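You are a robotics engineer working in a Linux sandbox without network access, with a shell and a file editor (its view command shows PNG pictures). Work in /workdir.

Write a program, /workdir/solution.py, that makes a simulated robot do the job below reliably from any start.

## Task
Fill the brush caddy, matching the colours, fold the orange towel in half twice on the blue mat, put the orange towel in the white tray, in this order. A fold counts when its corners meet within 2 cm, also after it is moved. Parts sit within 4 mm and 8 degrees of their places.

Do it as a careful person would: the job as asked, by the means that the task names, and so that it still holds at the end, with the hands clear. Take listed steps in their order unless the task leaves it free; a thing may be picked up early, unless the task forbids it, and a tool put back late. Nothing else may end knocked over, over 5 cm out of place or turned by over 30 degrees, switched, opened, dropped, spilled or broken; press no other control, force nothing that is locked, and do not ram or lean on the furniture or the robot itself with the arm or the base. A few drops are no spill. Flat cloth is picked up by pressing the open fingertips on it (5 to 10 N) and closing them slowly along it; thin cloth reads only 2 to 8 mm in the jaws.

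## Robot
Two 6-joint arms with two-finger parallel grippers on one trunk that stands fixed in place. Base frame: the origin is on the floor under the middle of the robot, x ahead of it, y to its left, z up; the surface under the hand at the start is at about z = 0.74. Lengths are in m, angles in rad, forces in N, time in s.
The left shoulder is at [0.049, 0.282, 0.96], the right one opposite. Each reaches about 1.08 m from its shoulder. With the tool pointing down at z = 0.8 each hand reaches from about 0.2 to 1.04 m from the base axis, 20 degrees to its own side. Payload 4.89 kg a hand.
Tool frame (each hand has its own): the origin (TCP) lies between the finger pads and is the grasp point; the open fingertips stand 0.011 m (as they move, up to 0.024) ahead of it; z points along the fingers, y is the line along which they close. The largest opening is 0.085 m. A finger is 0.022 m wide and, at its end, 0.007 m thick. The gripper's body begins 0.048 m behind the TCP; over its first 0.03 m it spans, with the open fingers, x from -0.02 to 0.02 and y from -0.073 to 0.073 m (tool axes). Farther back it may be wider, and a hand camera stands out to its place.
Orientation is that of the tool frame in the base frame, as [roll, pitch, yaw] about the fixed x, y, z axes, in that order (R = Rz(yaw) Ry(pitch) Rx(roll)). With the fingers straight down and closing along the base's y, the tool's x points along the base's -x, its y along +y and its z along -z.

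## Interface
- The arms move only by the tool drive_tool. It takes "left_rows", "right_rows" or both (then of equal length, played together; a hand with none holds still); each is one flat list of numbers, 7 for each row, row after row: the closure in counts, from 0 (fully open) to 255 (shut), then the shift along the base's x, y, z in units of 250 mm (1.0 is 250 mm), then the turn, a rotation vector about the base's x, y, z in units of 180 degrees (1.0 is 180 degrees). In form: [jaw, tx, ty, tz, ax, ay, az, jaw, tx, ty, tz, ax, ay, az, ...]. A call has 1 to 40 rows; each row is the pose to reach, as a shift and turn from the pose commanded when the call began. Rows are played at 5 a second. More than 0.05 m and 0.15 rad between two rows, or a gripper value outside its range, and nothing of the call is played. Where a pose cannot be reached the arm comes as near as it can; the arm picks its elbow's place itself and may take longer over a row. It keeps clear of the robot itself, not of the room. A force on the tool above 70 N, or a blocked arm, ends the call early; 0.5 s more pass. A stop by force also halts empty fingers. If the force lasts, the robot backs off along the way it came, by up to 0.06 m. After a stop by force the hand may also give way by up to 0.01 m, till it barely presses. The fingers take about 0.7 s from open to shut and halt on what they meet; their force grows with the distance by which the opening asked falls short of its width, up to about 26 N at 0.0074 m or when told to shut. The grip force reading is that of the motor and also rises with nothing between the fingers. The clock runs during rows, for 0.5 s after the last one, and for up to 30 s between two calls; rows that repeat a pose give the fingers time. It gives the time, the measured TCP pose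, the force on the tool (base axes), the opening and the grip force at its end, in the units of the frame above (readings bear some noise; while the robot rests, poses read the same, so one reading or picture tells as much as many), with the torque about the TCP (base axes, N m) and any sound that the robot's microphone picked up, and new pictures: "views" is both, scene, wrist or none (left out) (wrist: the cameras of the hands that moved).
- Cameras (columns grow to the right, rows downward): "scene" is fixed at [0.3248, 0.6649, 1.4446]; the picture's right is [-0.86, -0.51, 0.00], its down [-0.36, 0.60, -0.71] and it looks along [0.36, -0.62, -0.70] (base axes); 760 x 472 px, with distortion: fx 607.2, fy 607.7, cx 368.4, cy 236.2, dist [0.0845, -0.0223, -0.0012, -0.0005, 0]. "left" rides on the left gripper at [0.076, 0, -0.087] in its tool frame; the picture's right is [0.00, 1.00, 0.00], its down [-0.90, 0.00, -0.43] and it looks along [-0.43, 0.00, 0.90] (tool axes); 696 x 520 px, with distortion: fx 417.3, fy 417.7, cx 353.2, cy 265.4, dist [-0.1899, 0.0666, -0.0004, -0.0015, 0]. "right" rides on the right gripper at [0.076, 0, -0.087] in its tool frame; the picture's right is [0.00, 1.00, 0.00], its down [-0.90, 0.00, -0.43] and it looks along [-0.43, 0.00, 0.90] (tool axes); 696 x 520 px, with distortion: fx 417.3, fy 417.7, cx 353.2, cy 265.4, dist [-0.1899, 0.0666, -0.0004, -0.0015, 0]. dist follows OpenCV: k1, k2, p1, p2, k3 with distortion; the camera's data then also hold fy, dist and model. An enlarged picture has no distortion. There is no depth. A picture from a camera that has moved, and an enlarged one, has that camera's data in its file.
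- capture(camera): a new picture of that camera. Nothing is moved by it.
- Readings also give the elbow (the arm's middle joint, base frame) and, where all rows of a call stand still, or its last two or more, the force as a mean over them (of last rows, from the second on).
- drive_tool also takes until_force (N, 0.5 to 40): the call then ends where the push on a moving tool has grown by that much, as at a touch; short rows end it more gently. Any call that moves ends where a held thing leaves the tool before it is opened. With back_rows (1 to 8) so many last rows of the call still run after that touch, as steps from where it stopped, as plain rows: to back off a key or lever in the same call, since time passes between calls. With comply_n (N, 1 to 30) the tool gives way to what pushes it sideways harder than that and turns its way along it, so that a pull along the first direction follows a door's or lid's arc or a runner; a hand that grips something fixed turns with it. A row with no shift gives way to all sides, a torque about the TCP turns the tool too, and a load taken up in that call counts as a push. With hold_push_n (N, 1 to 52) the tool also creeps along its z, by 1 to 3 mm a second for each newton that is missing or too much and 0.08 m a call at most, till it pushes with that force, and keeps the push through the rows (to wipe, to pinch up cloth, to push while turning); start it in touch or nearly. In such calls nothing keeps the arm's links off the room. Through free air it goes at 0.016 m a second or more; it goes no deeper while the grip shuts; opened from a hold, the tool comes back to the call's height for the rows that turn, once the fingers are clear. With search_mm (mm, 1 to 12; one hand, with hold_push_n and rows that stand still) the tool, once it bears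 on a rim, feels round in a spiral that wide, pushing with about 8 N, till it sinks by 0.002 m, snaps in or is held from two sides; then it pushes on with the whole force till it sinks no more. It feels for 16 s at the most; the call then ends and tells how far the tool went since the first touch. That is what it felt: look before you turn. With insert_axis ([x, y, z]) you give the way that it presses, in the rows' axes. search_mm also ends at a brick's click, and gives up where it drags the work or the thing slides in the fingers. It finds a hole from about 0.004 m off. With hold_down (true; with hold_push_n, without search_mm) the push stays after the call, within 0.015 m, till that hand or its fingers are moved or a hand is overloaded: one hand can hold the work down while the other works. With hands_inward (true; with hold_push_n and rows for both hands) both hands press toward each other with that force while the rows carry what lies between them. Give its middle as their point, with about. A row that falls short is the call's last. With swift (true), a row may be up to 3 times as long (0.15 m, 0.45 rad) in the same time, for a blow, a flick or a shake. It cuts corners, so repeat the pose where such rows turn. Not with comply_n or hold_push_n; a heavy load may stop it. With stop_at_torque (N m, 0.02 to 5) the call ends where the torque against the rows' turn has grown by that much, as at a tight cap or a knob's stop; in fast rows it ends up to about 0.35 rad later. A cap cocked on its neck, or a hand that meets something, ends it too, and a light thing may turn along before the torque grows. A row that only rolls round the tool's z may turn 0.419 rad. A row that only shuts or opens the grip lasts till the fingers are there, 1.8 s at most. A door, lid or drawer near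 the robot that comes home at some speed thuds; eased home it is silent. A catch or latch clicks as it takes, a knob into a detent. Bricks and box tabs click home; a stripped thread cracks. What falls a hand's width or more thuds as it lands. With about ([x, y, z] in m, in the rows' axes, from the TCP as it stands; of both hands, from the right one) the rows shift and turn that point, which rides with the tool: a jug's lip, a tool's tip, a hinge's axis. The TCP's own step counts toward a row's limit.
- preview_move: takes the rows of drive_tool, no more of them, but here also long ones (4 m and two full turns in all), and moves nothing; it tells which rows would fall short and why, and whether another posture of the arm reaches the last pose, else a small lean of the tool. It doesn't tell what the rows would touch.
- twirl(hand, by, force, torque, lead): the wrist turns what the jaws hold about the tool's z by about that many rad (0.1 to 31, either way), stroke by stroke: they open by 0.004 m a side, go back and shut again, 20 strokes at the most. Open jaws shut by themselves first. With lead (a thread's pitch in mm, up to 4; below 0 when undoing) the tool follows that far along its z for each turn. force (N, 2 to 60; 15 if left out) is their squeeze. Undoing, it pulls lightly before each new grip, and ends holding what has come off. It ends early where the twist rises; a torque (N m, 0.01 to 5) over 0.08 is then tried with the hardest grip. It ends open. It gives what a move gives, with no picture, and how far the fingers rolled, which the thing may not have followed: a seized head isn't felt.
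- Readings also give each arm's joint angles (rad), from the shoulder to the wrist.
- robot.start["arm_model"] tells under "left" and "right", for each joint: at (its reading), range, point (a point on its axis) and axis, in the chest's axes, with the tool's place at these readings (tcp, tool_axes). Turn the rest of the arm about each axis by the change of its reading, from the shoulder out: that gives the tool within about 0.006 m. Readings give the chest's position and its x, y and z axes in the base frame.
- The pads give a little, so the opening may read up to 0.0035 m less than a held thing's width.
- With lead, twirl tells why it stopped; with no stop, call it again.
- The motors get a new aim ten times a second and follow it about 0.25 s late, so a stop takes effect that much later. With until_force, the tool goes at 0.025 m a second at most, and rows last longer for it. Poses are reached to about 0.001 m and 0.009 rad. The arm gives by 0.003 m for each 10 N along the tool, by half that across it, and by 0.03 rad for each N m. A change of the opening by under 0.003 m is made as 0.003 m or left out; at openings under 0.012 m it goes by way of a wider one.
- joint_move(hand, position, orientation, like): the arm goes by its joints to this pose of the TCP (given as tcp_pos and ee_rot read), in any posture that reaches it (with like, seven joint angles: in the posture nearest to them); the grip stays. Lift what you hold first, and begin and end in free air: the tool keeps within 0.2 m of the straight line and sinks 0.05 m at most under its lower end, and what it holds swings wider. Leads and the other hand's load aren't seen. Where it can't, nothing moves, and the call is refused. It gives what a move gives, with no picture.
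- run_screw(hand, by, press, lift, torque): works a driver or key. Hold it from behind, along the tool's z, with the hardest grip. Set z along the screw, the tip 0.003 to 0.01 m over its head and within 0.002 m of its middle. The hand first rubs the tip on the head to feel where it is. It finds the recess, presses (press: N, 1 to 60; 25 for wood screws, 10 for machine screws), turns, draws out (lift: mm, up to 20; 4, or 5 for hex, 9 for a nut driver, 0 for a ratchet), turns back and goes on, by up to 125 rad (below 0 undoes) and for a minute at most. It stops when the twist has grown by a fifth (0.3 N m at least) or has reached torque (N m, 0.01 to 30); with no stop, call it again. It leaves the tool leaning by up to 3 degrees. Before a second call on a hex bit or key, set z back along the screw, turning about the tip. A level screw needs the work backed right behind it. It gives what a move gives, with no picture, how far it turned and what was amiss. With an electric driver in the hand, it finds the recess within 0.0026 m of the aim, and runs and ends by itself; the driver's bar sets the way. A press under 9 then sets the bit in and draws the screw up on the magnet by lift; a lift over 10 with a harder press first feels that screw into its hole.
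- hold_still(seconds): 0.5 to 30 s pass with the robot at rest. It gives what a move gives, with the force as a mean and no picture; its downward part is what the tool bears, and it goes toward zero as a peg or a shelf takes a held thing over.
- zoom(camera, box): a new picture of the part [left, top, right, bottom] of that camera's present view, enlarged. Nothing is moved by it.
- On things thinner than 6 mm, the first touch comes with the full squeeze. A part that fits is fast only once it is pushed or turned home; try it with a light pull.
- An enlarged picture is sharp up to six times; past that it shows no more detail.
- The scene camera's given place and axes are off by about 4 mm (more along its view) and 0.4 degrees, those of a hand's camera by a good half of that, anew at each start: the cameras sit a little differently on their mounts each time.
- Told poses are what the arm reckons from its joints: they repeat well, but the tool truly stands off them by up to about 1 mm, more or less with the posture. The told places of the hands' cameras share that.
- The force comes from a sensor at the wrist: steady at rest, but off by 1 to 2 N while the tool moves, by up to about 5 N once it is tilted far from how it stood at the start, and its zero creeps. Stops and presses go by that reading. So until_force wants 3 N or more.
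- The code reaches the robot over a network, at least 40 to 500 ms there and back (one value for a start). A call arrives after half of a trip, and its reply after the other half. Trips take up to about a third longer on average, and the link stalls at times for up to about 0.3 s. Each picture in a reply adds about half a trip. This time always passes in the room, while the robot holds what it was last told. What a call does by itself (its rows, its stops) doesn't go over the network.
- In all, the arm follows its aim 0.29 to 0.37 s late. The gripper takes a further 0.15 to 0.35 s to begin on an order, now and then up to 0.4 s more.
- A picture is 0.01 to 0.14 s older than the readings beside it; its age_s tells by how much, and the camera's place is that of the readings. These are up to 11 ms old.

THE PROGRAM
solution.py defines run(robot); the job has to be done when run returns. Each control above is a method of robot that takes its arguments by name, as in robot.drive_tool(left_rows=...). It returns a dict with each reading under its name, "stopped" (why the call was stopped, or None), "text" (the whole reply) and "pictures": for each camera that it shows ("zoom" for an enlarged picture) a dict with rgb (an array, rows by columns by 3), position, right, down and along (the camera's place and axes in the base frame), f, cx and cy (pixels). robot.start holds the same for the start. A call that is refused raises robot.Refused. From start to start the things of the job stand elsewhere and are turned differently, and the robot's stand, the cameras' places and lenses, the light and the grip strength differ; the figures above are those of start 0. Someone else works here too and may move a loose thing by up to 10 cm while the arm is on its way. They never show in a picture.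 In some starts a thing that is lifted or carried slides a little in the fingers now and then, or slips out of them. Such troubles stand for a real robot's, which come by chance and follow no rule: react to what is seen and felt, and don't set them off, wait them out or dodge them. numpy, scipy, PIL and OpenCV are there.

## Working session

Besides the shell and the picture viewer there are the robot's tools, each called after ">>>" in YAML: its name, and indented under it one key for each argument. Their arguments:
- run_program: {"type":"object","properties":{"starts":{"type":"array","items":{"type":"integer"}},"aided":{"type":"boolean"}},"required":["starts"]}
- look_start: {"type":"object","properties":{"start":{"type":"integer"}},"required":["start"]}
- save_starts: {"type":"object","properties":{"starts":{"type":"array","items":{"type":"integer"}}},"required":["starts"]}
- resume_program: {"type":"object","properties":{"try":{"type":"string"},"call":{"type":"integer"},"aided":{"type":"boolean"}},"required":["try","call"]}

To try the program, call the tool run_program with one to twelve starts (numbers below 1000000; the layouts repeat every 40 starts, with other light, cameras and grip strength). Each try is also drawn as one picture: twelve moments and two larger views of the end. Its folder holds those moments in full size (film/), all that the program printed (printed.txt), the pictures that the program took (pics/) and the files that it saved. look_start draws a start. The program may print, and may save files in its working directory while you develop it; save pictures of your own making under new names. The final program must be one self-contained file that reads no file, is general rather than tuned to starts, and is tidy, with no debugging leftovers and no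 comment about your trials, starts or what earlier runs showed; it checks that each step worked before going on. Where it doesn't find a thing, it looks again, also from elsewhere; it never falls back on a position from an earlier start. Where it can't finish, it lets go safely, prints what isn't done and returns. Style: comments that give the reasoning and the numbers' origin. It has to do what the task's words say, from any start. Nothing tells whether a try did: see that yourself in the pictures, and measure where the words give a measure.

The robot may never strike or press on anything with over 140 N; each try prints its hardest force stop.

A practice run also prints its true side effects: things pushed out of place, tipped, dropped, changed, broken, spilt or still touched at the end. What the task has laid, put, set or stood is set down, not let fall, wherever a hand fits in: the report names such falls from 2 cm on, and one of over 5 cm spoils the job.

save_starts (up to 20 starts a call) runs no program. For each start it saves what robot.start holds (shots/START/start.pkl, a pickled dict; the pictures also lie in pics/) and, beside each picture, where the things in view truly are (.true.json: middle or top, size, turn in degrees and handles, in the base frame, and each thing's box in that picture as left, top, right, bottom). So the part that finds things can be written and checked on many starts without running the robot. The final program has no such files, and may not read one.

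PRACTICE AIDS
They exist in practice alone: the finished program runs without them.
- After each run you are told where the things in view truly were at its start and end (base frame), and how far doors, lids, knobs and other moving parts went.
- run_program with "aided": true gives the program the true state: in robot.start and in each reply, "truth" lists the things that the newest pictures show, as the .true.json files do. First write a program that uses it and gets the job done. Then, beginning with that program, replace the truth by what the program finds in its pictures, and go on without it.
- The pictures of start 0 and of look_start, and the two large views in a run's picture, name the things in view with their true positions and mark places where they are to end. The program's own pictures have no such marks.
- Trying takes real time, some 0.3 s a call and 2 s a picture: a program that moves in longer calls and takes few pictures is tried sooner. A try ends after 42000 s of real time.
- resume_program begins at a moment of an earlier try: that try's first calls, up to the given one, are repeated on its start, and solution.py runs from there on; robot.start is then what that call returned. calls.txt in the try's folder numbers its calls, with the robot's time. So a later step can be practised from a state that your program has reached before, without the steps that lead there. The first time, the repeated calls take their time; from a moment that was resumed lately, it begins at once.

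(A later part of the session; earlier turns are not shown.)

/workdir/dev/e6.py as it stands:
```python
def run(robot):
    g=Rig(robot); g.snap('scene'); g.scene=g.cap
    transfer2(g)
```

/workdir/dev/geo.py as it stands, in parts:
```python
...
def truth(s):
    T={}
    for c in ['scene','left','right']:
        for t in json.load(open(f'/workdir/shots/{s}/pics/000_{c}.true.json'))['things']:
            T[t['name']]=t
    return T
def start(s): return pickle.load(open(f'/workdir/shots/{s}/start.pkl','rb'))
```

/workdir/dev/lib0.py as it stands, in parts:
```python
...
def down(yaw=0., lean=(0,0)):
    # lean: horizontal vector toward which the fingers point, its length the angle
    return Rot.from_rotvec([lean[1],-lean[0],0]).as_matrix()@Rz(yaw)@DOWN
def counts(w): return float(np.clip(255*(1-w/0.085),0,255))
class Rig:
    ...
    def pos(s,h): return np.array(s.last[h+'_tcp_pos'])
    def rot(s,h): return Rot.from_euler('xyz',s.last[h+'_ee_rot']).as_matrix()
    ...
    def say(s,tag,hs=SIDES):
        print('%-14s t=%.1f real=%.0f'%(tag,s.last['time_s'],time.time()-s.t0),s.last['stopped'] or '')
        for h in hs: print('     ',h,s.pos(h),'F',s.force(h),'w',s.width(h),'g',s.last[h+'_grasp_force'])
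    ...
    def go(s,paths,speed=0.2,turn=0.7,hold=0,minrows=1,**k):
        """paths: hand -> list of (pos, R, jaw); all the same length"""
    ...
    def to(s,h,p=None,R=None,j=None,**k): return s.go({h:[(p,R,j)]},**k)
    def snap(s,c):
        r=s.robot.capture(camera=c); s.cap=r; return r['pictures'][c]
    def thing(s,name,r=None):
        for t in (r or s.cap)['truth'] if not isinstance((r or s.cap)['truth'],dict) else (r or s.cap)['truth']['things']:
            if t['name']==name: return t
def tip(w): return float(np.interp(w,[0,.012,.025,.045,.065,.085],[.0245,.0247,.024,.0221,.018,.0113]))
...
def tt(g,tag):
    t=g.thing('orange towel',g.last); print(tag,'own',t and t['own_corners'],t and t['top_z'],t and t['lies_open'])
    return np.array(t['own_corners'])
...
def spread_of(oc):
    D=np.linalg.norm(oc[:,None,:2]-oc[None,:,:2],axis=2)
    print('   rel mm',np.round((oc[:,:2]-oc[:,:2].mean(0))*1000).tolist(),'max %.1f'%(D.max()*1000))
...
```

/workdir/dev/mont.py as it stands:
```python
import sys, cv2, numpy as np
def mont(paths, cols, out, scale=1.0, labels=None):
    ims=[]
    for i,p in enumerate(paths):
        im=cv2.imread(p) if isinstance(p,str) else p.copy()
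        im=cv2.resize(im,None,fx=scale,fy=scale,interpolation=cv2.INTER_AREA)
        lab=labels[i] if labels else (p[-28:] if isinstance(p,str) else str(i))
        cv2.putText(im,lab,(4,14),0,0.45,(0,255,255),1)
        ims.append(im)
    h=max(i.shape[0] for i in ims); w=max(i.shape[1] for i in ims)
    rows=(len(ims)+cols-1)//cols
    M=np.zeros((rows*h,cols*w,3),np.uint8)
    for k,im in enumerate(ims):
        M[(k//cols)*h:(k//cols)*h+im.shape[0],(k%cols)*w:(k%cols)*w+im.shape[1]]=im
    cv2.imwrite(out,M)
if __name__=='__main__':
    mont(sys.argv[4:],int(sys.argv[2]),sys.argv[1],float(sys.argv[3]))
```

View /workdir/runs/013_start22/film.png

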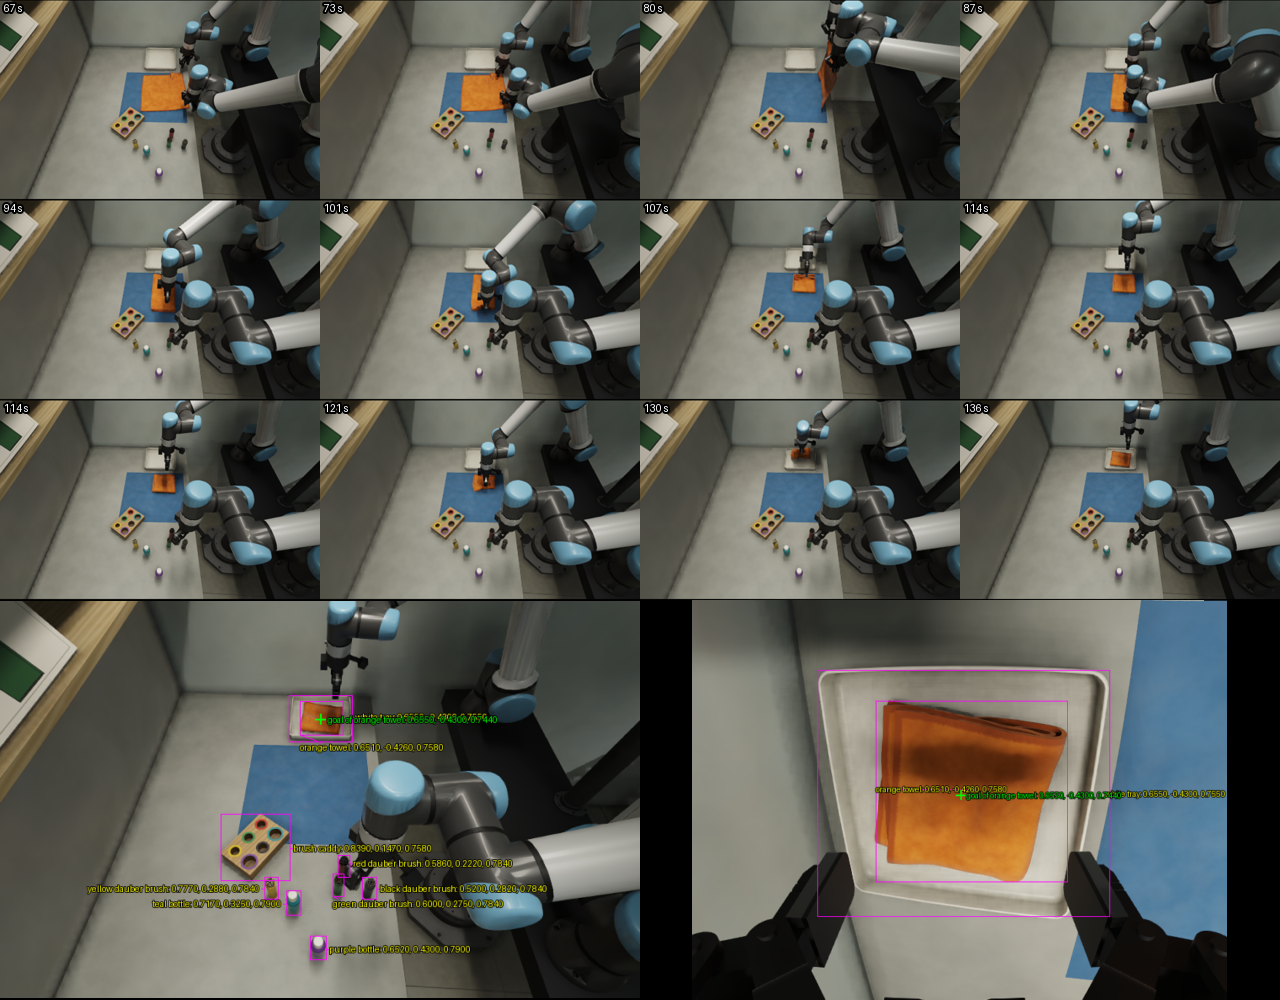

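```bash
cd /workdir && ls runs/013_start22/pics | tail -30; cat runs/013_start22/calls.txt | tail -14 | cut -c1-200
```

```text
073_right.json
073_right.png
075_scene.json
075_scene.png
078_right.json
078_right.png
079_right.json
079_right.png
081_right.json
081_right.png
083_right.json
083_right.png
085_right.json
085_right.png
086_right.json
086_right.png
087_right.json
087_right.png
51 109.0 s drive_tool
52 111.7 s drive_tool
53 113.7 s drive_tool
54 113.8 s capture
55 115.7 s drive_tool
56 117.2 s drive_tool
57 118.4 s drive_tool
58 121.5 s drive_tool
59 124.2 s drive_tool
60 127.6 s drive_tool
61 130.0 s drive_tool
62 131.8 s drive_tool
63 133.8 s drive_tool
64 135.7 s drive_tool
```

```bash
cd /workdir && python3 dev/mont.py view/a.png 3 0.62 runs/013_start22/pics/0{73,78,79,81,83,85,86,87}_right.png runs/013_start22/film/*10*.png 2>&1 || ls runs/013_start22/film
```

```text
(no output)
```

View /workdir/view/a.png

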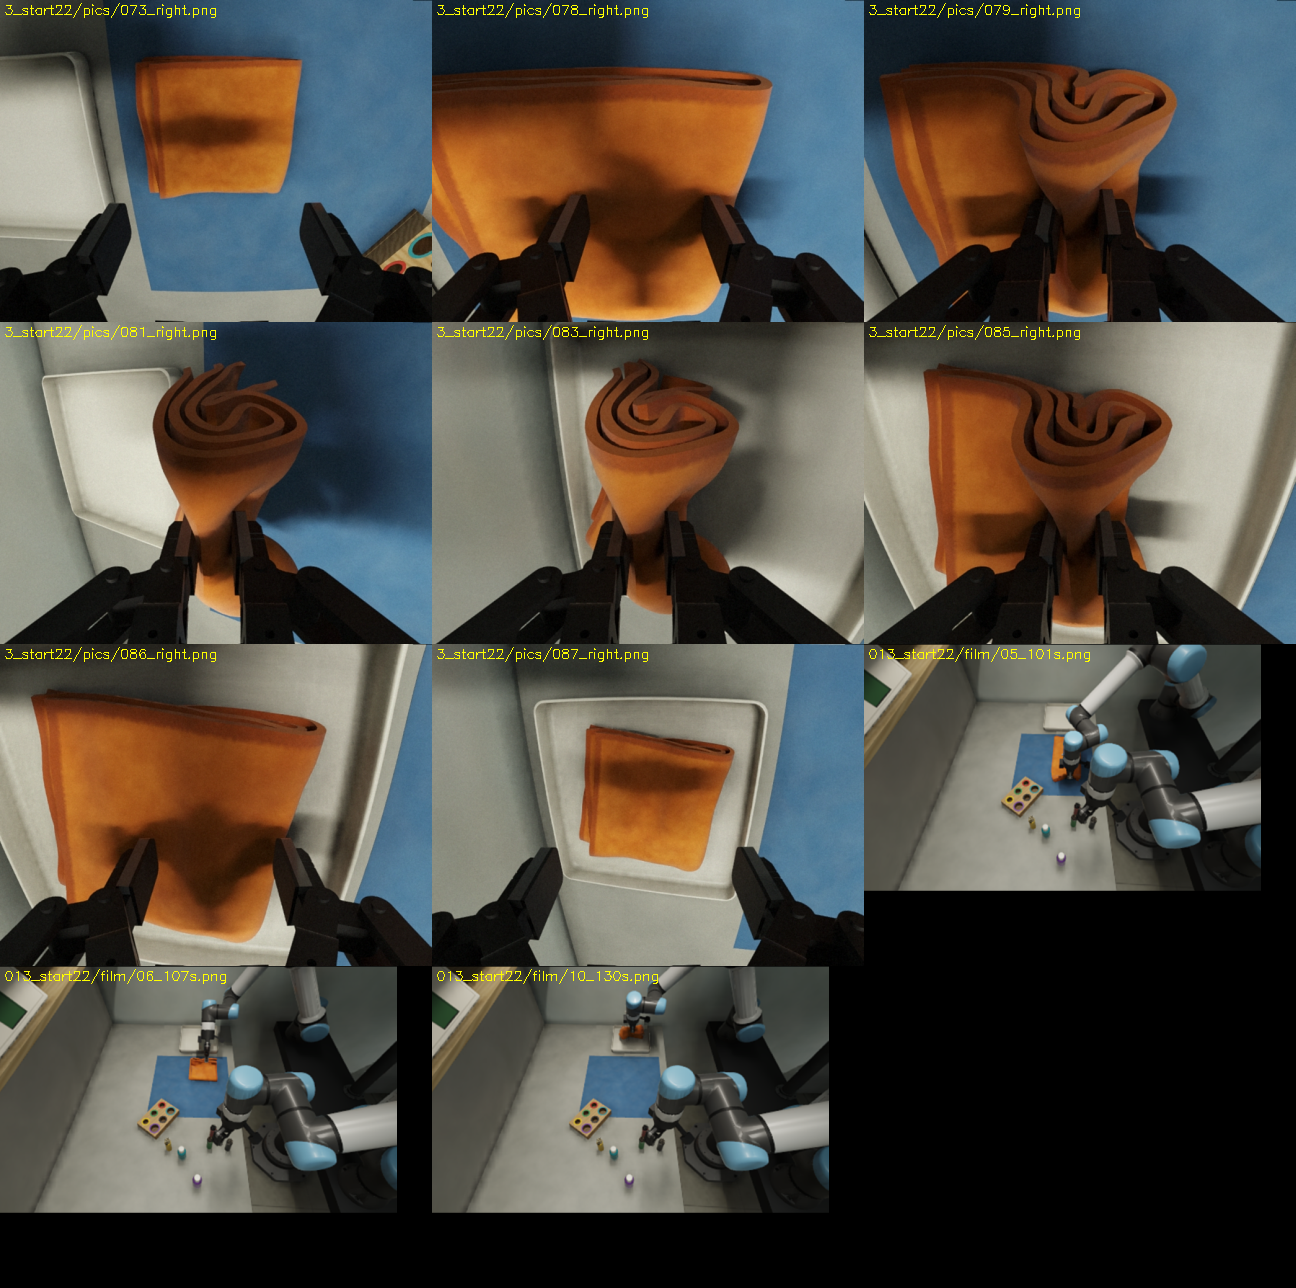

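```bash
cd /workdir && cat >> dev/lib0.py <<'EOF'
def transfer3(g,w=.06,margin=.008,side=.045,tilt=0.,slide=.02,push=10,lean=.35,endlean=.5,rel=.008,views=True):
    h='right'; oc=tt(g,'packet'); spread_of(oc); tray=np.array(g.thing('white tray',g.scene)['centre'])
    T=g.thing('orange towel',g.last); ce=np.array(T['centre']); d=np.array([0,1.]); print(T['corners'])
    V={'views':'wrist'} if views else {}
    edge=np.array([oc[:,0].mean()+side,oc[:,1].max()])
    c=edge+d*(margin+w/2-tilt*tip(w))
    g.go({h:[([*c,.83],down(0,d*tilt),counts(w)),([*c,.74+.02+tip(w)],None,None)]})
    g.to(h,[*c,.74+.006+tip(w)],speed=.02,until_force=6); g.say('touch',[h])
    g.to(h,minrows=2,hold_push_n=push)
    g.to(h,g.pos(h)+[*(d*slide),0],None,255,minrows=8,hold=3,hold_push_n=push,views='wrist'); g.say('pinch',[h]); spread_of(tt(g,'pinch'))
    f=g.pos(h)+g.rot(h)[:,2]*.0245
    free=max(c[1] for c in T['corners'])-f[1]; print('free',free)
    def at(p,t):
        R=down(0,d*t); return (np.array(p)-R[:,2]*.0245,R,None)
    H=free+.06
    g.go({h:[at(f+[0,.005,.04],0),at(f+[0,.04,H],0)]},speed=.1,**V); g.say('up',[h])
    q=np.array([*(tray[:2]+f[:2]-ce[:2]+[0,.005]),f[2]+.004])
    g.go({h:[at(q+[0,free+.005,H],0)]},speed=.12)
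    g.go({h:[at(q+[0,free+.005,free+.01],0),at(q+[0,free*.45,free*.65],-.15)]},speed=.08,**V)
    g.go({h:[at(q+[0,.012,.025],-lean),at(q+[0,0,rel],-endlean)]},speed=.08,views='wrist'); spread_of(tt(g,'down')); g.say('down',[h])
    g.to(h,g.pos(h)+[0,-.012,.02],None,counts(.06),minrows=4,hold=2,**V); g.say('open',[h])
    g.go({h:[(g.pos(h)+[0,0.02,.06],None,None),([tray[0]-.04,tray[1]+.04,.93],down(0,-d*.2),0)]},views='wrist'); spread_of(tt(g,'end'))
EOF
cat > dev/e8.py <<'EOF'
def run(robot):
    g=Rig(robot); g.snap('scene'); g.scene=g.cap
    transfer3(g)
EOF
cat dev/lib0.py dev/e8.py > solution.py
```

```text
(no output)
```

>>> resume_program:
  try: "runs/012_start22"
  call: 53
  aided: true

```text
start 22: the program ran to its end; ended at 136 s after 11 calls; force stops 0; side effects: none; picture: runs/014_start22/film.png
truly, at the start (base frame, m): brush caddy middle [0.839, 0.147, 0.758], turned 55.0 degrees; red dauber brush middle [0.586, 0.222, 0.784], turned -59.0 degrees; green dauber brush middle [0.6, 0.275, 0.784], turned -179.0 degrees; yellow dauber brush middle [0.777, 0.288, 0.784], turned -39.0 degrees; black dauber brush middle [0.52, 0.282, 0.784], turned 22.0 degrees; teal bottle middle [0.717, 0.325, 0.79], turned 38.0 degrees; purple bottle middle [0.652, 0.43, 0.79], turned -142.0 degrees; orange towel middle [0.659, -0.094, 0.759], its own corners [[0.612, 0.005, 0.743], [0.579, -0.113, 0.743], [0.637, -0.237, 0.743], [0.663, -0.001, 0.761]], 29% lying open; blue mat top [0.695, -0.08, 0.74], turned 90.0 degrees; tray top [0.655, -0.43, 0.744], turned -90.0 degrees; white tray middle [0.655, -0.43, 0.755], turned -90.0 degrees
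truly, at the end (base frame, m): brush caddy middle [0.839, 0.147, 0.758], turned 55.0 degrees; red dauber brush middle [0.586, 0.222, 0.784], turned -59.0 degrees; green dauber brush middle [0.6, 0.275, 0.784], turned -179.0 degrees; yellow dauber brush middle [0.777, 0.288, 0.784], turned -39.0 degrees; black dauber brush middle [0.52, 0.282, 0.784], turned 22.0 degrees; teal bottle middle [0.717, 0.325, 0.79], turned 38.0 degrees; purple bottle middle [0.652, 0.43, 0.79], turned -142.0 degrees; orange towel middle [0.653, -0.41, 0.761], its own corners [[0.586, -0.474, 0.785], [0.584, -0.485, 0.762], [0.581, -0.473, 0.747], [0.581, -0.429, 0.747]], 24% lying open; blue mat top [0.695, -0.08, 0.74], turned 90.0 degrees; tray top [0.655, -0.43, 0.744], turned -90.0 degrees; white tray middle [0.655, -0.43, 0.755], turned -90.0 degrees
packet own [[0.554, -0.241, 0.763], [0.553, -0.255, 0.762], [0.55, -0.252, 0.748], [0.548, -0.251, 0.743]] 0.777 0.26
   rel mm [[3.0, 9.0], [2.0, -5.0], [-1.0, -2.0], [-3.0, -1.0]] max 14.0
[[0.55, -0.094, 0.745], [0.548, -0.251, 0.743], [0.704, -0.26, 0.749], [0.705, -0.103, 0.748]]
touch          t=117.2 real=11 stopped in row 4 (right hand): the force on the tool changed by as much as was asked; the commanded pose now lies on the row's line, as far along as the tool got
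      right [ 0.597  -0.2031  0.7735] F [-0.9 -0.2  4.1] w 0.06 g 0.4
pinch          t=121.4 real=36 
      right [ 0.5978 -0.1843  0.7766] F [ 0.4 -3.4 11.3] w 0.0201 g 19.7
pinch own [[0.565, -0.217, 0.765], [0.558, -0.224, 0.762], [0.552, -0.22, 0.748], [0.55, -0.221, 0.743]] 0.78 0.21
   rel mm [[9.0, 4.0], [2.0, -4.0], [-4.0, 1.0], [-6.0, -1.0]] max 15.5
free 0.09033901974463551
up             t=124.2 real=57 
      right [ 0.596  -0.1428  0.9225] F [-0.3 -0.6 -0.5] w 0.0189 g 16.2
down own [[0.592, -0.457, 0.781], [0.587, -0.469, 0.769], [0.581, -0.459, 0.75], [0.581, -0.424, 0.746]] 0.794 0.2
   rel mm [[7.0, -5.0], [2.0, -17.0], [-4.0, -7.0], [-4.0, 28.0]] max 45.4
down           t=131.9 real=107 
      right [ 0.6296 -0.4195  0.7891] F [-0.3  1.3  7.3] w 0.016 g 21.1
open           t=133.9 real=118 
      right [ 0.6288 -0.4321  0.8056] F [-1.2 -0.2  0.4] w 0.0609 g 0.0
end own [[0.586, -0.474, 0.785], [0.584, -0.485, 0.762], [0.581, -0.473, 0.747], [0.581, -0.429, 0.747]] 0.791 0.24
   rel mm [[3.0, -9.0], [1.0, -20.0], [-2.0, -8.0], [-2.0, 36.0]] max 56.1
```

```bash
cd /workdir && python3 dev/mont.py view/a.png 3 0.6 $(ls runs/014_start22/pics/*_right.png | tail -6)
```

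```text
(no output)
```

View /workdir/view/a.png

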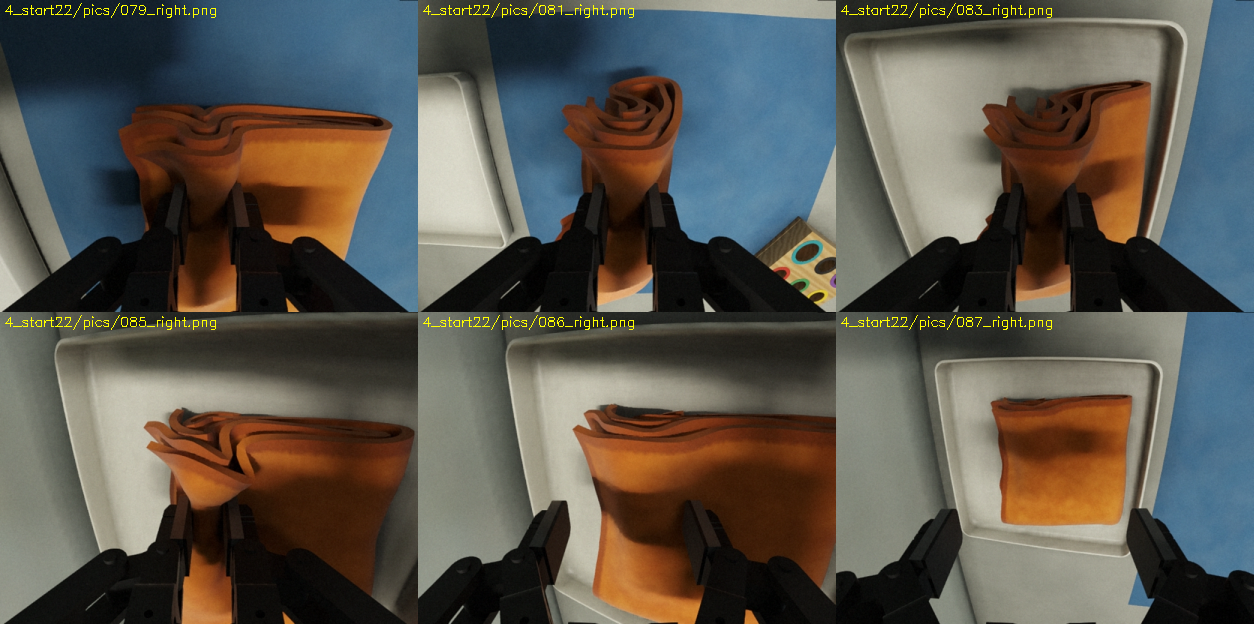

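```bash
cd /workdir && cat >> dev/lib0.py <<'EOF'
def transfer2(g,w=.06,margin=.022,side=.065,tilt=0.,slide=.02,push=10,lean=.45,endlean=.15,rel=.004,drag=.04,ahead=.012):
    h='right'; oc=tt(g,'packet'); spread_of(oc); tray=np.array(g.thing('white tray',g.scene)['centre'])
    T=g.thing('orange towel',g.last); ce=np.array(T['centre']); d=np.array([0,-1.])
    edge=np.array([oc[:,0].mean()+side,max(c[1] for c in T['corners'])+.003])
    c=edge+d*(margin+w/2-tilt*tip(w))
    g.go({h:[([*c,.83],down(0,d*tilt),counts(w)),([*c,.74+.02+tip(w)],None,None)]})
    g.to(h,[*c,.74+.006+tip(w)],speed=.02,until_force=6)
    g.to(h,minrows=2,hold_push_n=push)
    g.to(h,g.pos(h)+[*(d*slide),0],None,255,minrows=8,hold=3,hold_push_n=push,views='wrist'); g.say('pinch',[h]); spread_of(tt(g,'pinch'))
    f=g.pos(h)+g.rot(h)[:,2]*.0245
    free=f[1]-oc[:,1].mean(); print('free',free)
    def at(p,t):
        R=down(0,d*t); return (np.array(p)-R[:,2]*.0245,R,None)
    H=free+.055
    g.go({h:[at(f+[0,-.005,.04],.15),at(f+[0,-.04,H],lean)]},speed=.1)
    q=np.array([*(tray[:2]+f[:2]-ce[:2]+[0,ahead]),f[2]+.004]); p=q-[0,drag,0]
    g.go({h:[at(p+[0,-free+.01,H],lean)]},speed=.12)
    g.go({h:[at(p+[0,-free+.01,free+.01],lean),at(p+[0,-free*.35,free*.65],lean)]},speed=.08,views='wrist'); spread_of(tt(g,'half'))
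    g.go({h:[at(p+[0,0,.025],lean)]},speed=.08,views='wrist'); spread_of(tt(g,'low'))
    g.go({h:[at(q+[0,-.01,.012],(lean+endlean)/2),at(q+[0,0,rel],endlean)]},speed=.06,views='wrist'); spread_of(tt(g,'down')); g.say('down',[h])
    g.to(h,g.pos(h)+[0,.02,.012],None,counts(.06),minrows=4,hold=2)
    g.go({h:[(g.pos(h)+[0,0,.06],None,None),([q[0]-.04,q[1]+.02,.93],down(0,d*.2),0)]},views='wrist'); spread_of(tt(g,'end'))
EOF
cat dev/lib0.py dev/e6.py > solution.py
```

```text
(no output)
```

>>> resume_program:
  try: "runs/012_start22"
  call: 53
  aided: true

```text
start 22: the program ran to its end; ended at 137 s after 12 calls; force stops 0; side effects: none; picture: runs/015_start22/film.png
truly, at the start (base frame, m): brush caddy middle [0.839, 0.147, 0.758], turned 55.0 degrees; red dauber brush middle [0.586, 0.222, 0.784], turned -59.0 degrees; green dauber brush middle [0.6, 0.275, 0.784], turned -179.0 degrees; yellow dauber brush middle [0.777, 0.288, 0.784], turned -39.0 degrees; black dauber brush middle [0.52, 0.282, 0.784], turned 22.0 degrees; teal bottle middle [0.717, 0.325, 0.79], turned 38.0 degrees; purple bottle middle [0.652, 0.43, 0.79], turned -142.0 degrees; orange towel middle [0.659, -0.094, 0.759], its own corners [[0.612, 0.005, 0.743], [0.579, -0.113, 0.743], [0.637, -0.237, 0.743], [0.663, -0.001, 0.761]], 29% lying open; blue mat top [0.695, -0.08, 0.74], turned 90.0 degrees; tray top [0.655, -0.43, 0.744], turned -90.0 degrees; white tray middle [0.655, -0.43, 0.755], turned -90.0 degrees
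truly, at the end (base frame, m): brush caddy middle [0.839, 0.147, 0.758], turned 55.0 degrees; red dauber brush middle [0.586, 0.222, 0.784], turned -59.0 degrees; green dauber brush middle [0.6, 0.275, 0.784], turned -179.0 degrees; yellow dauber brush middle [0.777, 0.288, 0.784], turned -39.0 degrees; black dauber brush middle [0.52, 0.282, 0.784], turned 22.0 degrees; teal bottle middle [0.717, 0.325, 0.79], turned 38.0 degrees; purple bottle middle [0.652, 0.43, 0.79], turned -142.0 degrees; orange towel middle [0.651, -0.419, 0.759], its own corners [[0.568, -0.459, 0.768], [0.566, -0.474, 0.765], [0.565, -0.478, 0.75], [0.563, -0.472, 0.747]], 24% lying open; blue mat top [0.695, -0.08, 0.74], turned 90.0 degrees; tray top [0.655, -0.43, 0.744], turned -90.0 degrees; white tray middle [0.655, -0.43, 0.755], turned -90.0 degrees
packet own [[0.554, -0.241, 0.763], [0.553, -0.255, 0.762], [0.55, -0.252, 0.748], [0.548, -0.251, 0.743]] 0.777 0.26
   rel mm [[3.0, 9.0], [2.0, -5.0], [-1.0, -2.0], [-3.0, -1.0]] max 14.0
pinch          t=121.4 real=38 
      right [ 0.6178 -0.1621  0.7762] F [2.  2.3 9.8] w 0.0196 g 19.6
pinch own [[0.552, -0.236, 0.764], [0.55, -0.249, 0.762], [0.548, -0.246, 0.748], [0.546, -0.246, 0.743]] 0.793 0.22
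   rel mm [[3.0, 8.0], [1.0, -5.0], [-1.0, -2.0], [-3.0, -2.0]] max 13.2
free 0.08773845935000371
half own [[0.572, -0.513, 0.776], [0.57, -0.522, 0.764], [0.569, -0.52, 0.749], [0.567, -0.514, 0.747]] 0.847 0.16
   rel mm [[3.0, 4.0], [1.0, -5.0], [-0.0, -3.0], [-2.0, 3.0]] max 9.2
low own [[0.571, -0.498, 0.767], [0.569, -0.513, 0.764], [0.568, -0.517, 0.75], [0.566, -0.512, 0.747]] 0.816 0.2
   rel mm [[3.0, 12.0], [1.0, -3.0], [-0.0, -7.0], [-2.0, -2.0]] max 19.2
down own [[0.57, -0.461, 0.769], [0.567, -0.476, 0.765], [0.567, -0.481, 0.751], [0.565, -0.476, 0.747]] 0.802 0.21
   rel mm [[3.0, 13.0], [-0.0, -2.0], [-0.0, -7.0], [-2.0, -2.0]] max 20.2
down           t=132.9 real=119 
      right [ 0.6499 -0.3982  0.7871] F [-0.3 -1.9  4.8] w 0.0172 g 14.2
end own [[0.568, -0.459, 0.768], [0.566, -0.474, 0.765], [0.565, -0.478, 0.75], [0.563, -0.472, 0.747]] 0.79 0.24
   rel mm [[3.0, 12.0], [1.0, -3.0], [-0.0, -7.0], [-2.0, -1.0]] max 19.2
```

```bash
cd /workdir && python3 dev/mont.py view/a.png 3 0.56 $(for s in 0 11 18 21; do echo shots/$s/pics/000_scene.png shots/$s/pics/000_left.png shots/$s/pics/000_right.png; done); python3 - <<'EOF'
import sys; sys.path.insert(0,'dev')
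from geo import *
np.set_printoptions(precision=2,suppress=True,linewidth=200)
L=[];R=[]
for s in range(40):
    st=start(s); T=truth(s); m=np.array(T['blue mat']['top'])
    L.append(np.array(st['left_tcp_pos'])); R.append(np.array(st['right_tcp_pos']))
    if s<12: print(s,m[:2],st['left_tcp_pos'],st['right_tcp_pos'],np.array(st['pictures']['scene']['position']))
print(np.min(L,0),np.max(L,0),np.min(R,0),np.max(R,0))
EOF
```

```text
0 [ 0.69 -0.08] [0.6104, 0.2401, 1.0794] [0.5257, -0.1945, 1.0325] [0.32 0.66 1.44]
1 [ 0.55 -0.13] [0.6479, 0.2454, 1.0679] [0.52, -0.2072, 1.0058] [0.18 0.41 1.74]
2 [ 0.65 -0.13] [0.5831, 0.2993, 1.0674] [0.6989, -0.3301, 1.0022] [0.83 0.74 1.85]
3 [ 0.69 -0.08] [0.5108, 0.2306, 1.0652] [0.6472, -0.2052, 1.0769] [0.72 0.54 1.69]
4 [ 0.74 -0.08] [0.6971, 0.2439, 1.0033] [0.634, -0.1942, 1.042] [0.91 0.68 1.46]
5 [ 0.49 -0.08] [0.6336, 0.343, 0.9964] [0.5552, -0.0766, 1.039] [0.24 0.75 1.44]
6 [ 0.74 -0.13] [0.513, 0.2245, 1.0342] [0.5556, -0.2702, 1.0065] [0.51 0.66 1.52]
7 [ 0.69 -0.08] [0.5371, 0.3179, 1.0596] [0.6729, -0.262, 1.0272] [0.72 0.74 1.5 ]
8 [ 0.65 -0.13] [0.7108, 0.3085, 1.0154] [0.6027, -0.3071, 1.0487] [0.36 0.4  1.65]
9 [ 0.69 -0.08] [0.5836, 0.2754, 1.0161] [0.5299, -0.1826, 1.049] [0.65 1.05 1.74]
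10 [ 0.69 -0.08] [0.5067, 0.3087, 1.0416] [0.6565, -0.2036, 1.0592] [0.61 0.5  1.68]
11 [ 0.59 -0.38] [0.5609, 0.0012, 1.0312] [0.4915, -0.5526, 1.005] [0.79 0.84 2.18]
[0.47 0.   1.  ] [0.73 0.43 1.1 ] [ 0.49 -0.55  0.99] [ 0.7  -0.08  1.09]
```

View /workdir/view/a.png

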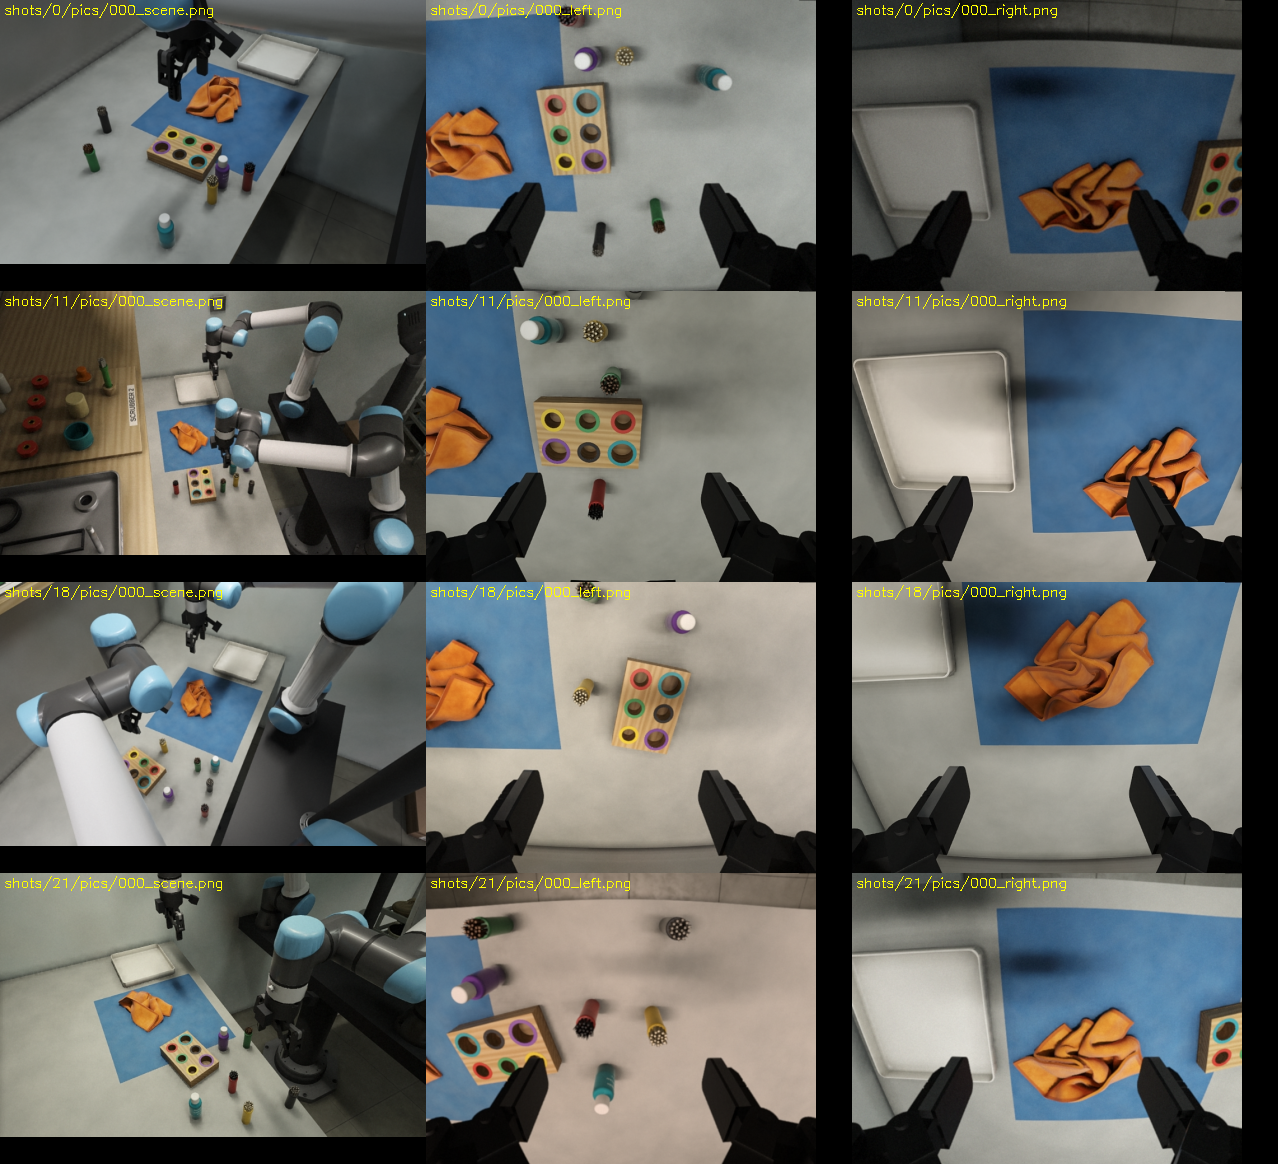

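```bash
cd /workdir && python3 - <<'EOF'
import sys; sys.path.insert(0,'dev')
from geo import *
from scipy.spatial.transform import Rotation as Rot
np.set_printoptions(precision=4,suppress=True,linewidth=200)
for s in range(6):
    st=start(s)
    for h in ['left','right']:
        p=st['pictures'][h]; R=Rot.from_euler('xyz',st[h+'_ee_rot']).as_matrix()
        print(s,h,R.T@(np.array(p['position'])-st[h+'_tcp_pos']),R.T@p['along'],p['f'],p['cx'],p['cy'],p['rgb'].shape,p['dist'][:2],st[h+'_grip_width'])
ims=[]
for s in [0,5,21,7]:
    im=cv2.imread(f'shots/{s}/pics/000_left.png'); ims.append(cv2.resize(((im[300:520,90:250]/255.)**.5*255).astype(np.uint8),None,fx=2,fy=2,interpolation=cv2.INTER_CUBIC))
cv2.imwrite('view/a.png',np.hstack(ims))
print(start(0)['pictures']['left'].keys())
EOF
```

```text
0 left [ 0.0745 -0.0002 -0.0864] [-0.43    0.0003  0.9028] 417.3 353.2 265.4 (520, 696, 3) [-0.1899  0.0666] 0.0851
0 right [ 0.0766 -0.0003 -0.0858] [-0.4291 -0.001   0.9033] 417.3 353.2 265.4 (520, 696, 3) [-0.1899  0.0666] 0.0851
1 left [ 0.0743 -0.0001 -0.0864] [-0.4309  0.0007  0.9023] 417.3 353.2 265.4 (520, 696, 3) [-0.1899  0.0666] 0.0851
1 right [ 0.0766 -0.0002 -0.0856] [-0.4317  0.0009  0.902 ] 417.3 353.2 265.4 (520, 696, 3) [-0.1899  0.0666] 0.0851
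2 left [ 0.0747 -0.0005 -0.0866] [-0.4302  0.0006  0.9027] 417.3 353.2 265.4 (520, 696, 3) [-0.1899  0.0666] 0.0851
2 right [ 0.0766 -0.0005 -0.0857] [-0.4297  0.0006  0.903 ] 417.3 353.2 265.4 (520, 696, 3) [-0.1899  0.0666] 0.0851
3 left [ 0.0745 -0.0002 -0.0863] [-0.4292 -0.0036  0.9032] 417.3 353.2 265.4 (520, 696, 3) [-0.1899  0.0666] 0.0851
3 right [ 0.0768 -0.0004 -0.0858] [-0.4298 -0.0027  0.9029] 417.3 353.2 265.4 (520, 696, 3) [-0.1899  0.0666] 0.0851
4 left [ 0.0747 -0.0003 -0.0863] [-0.4319 -0.0007  0.9019] 417.3 353.2 265.4 (520, 696, 3) [-0.1899  0.0666] 0.0853
4 right [ 0.0767 -0.     -0.0858] [-0.4309 -0.002   0.9024] 417.3 353.2 265.4 (520, 696, 3) [-0.1899  0.0666] 0.0853
5 left [ 0.0748 -0.0004 -0.0867] [-0.4279 -0.0009  0.9038] 417.3 353.2 265.4 (520, 696, 3) [-0.1899  0.0666] 0.0852
5 right [ 0.0767 -0.0005 -0.0857] [-0.4296  0.0002  0.903 ] 417.3 353.2 265.4 (520, 696, 3) [-0.1899  0.0666] 0.0852
dict_keys(['position', 'right', 'down', 'along', 'f', 'cx', 'cy', 'fy', 'dist', 'model', 'age_s', 'rgb'])
```

View /workdir/view/a.png

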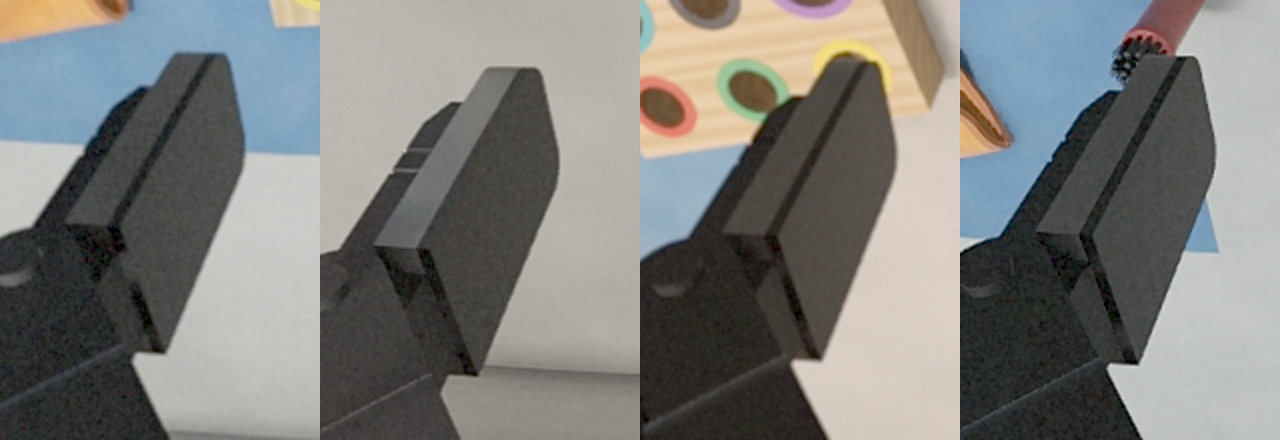

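```bash
cd /workdir && cat > dev/c1.py <<'EOF'
def run(robot):
    g=Rig(robot); T={}
    tr=robot.start['truth']; tr=tr['things'] if isinstance(tr,dict) else tr
    for t in tr: T[t['name']]=t
    xm,ym=T['blue mat']['top'][:2]
    out={'start':robot.start}
    def keep(n):
        out[n]=g.last; g.say(n)
        tr=g.last['truth']; tr=tr['things'] if isinstance(tr,dict) else tr
        for t in tr: T[t['name']]=t
    g.go({'left':[([xm-.14,ym+.22,1.12],down(0,[-.15,0]),0)],'right':[([xm-.12,ym-.22,1.1],down(0,[-.1,-.1]),0)]},speed=.24,hold=1,views='wrist'); keep('A')
    g.go({'left':[([xm-.03,ym+.44,1.12],down(0,[-.3,0]),0)],'right':[([xm-.085,ym-.03,.96],down(0,[-.25,0]),0)]},speed=.24,hold=1,views='wrist'); keep('B')
    c=T['brush caddy']['centre']
    g.go({'left':[([c[0]-.02,c[1],.92],down(0),0)]},speed=.24,hold=1,views='wrist'); keep('C')
    for k,n in enumerate(['black dauber brush','teal bottle']):
        c=T[n]['centre']
        g.go({'left':[([c[0],c[1],.89],down([-.7,.4][k]),counts(.06))]},speed=.24,hold=1,views='wrist'); keep('D%d'%k)
    out['T']=T
    pickle.dump(out,open('data.pkl','wb'))
EOF
cat dev/lib0.py dev/c1.py > solution.py
```

```text
(no output)
```

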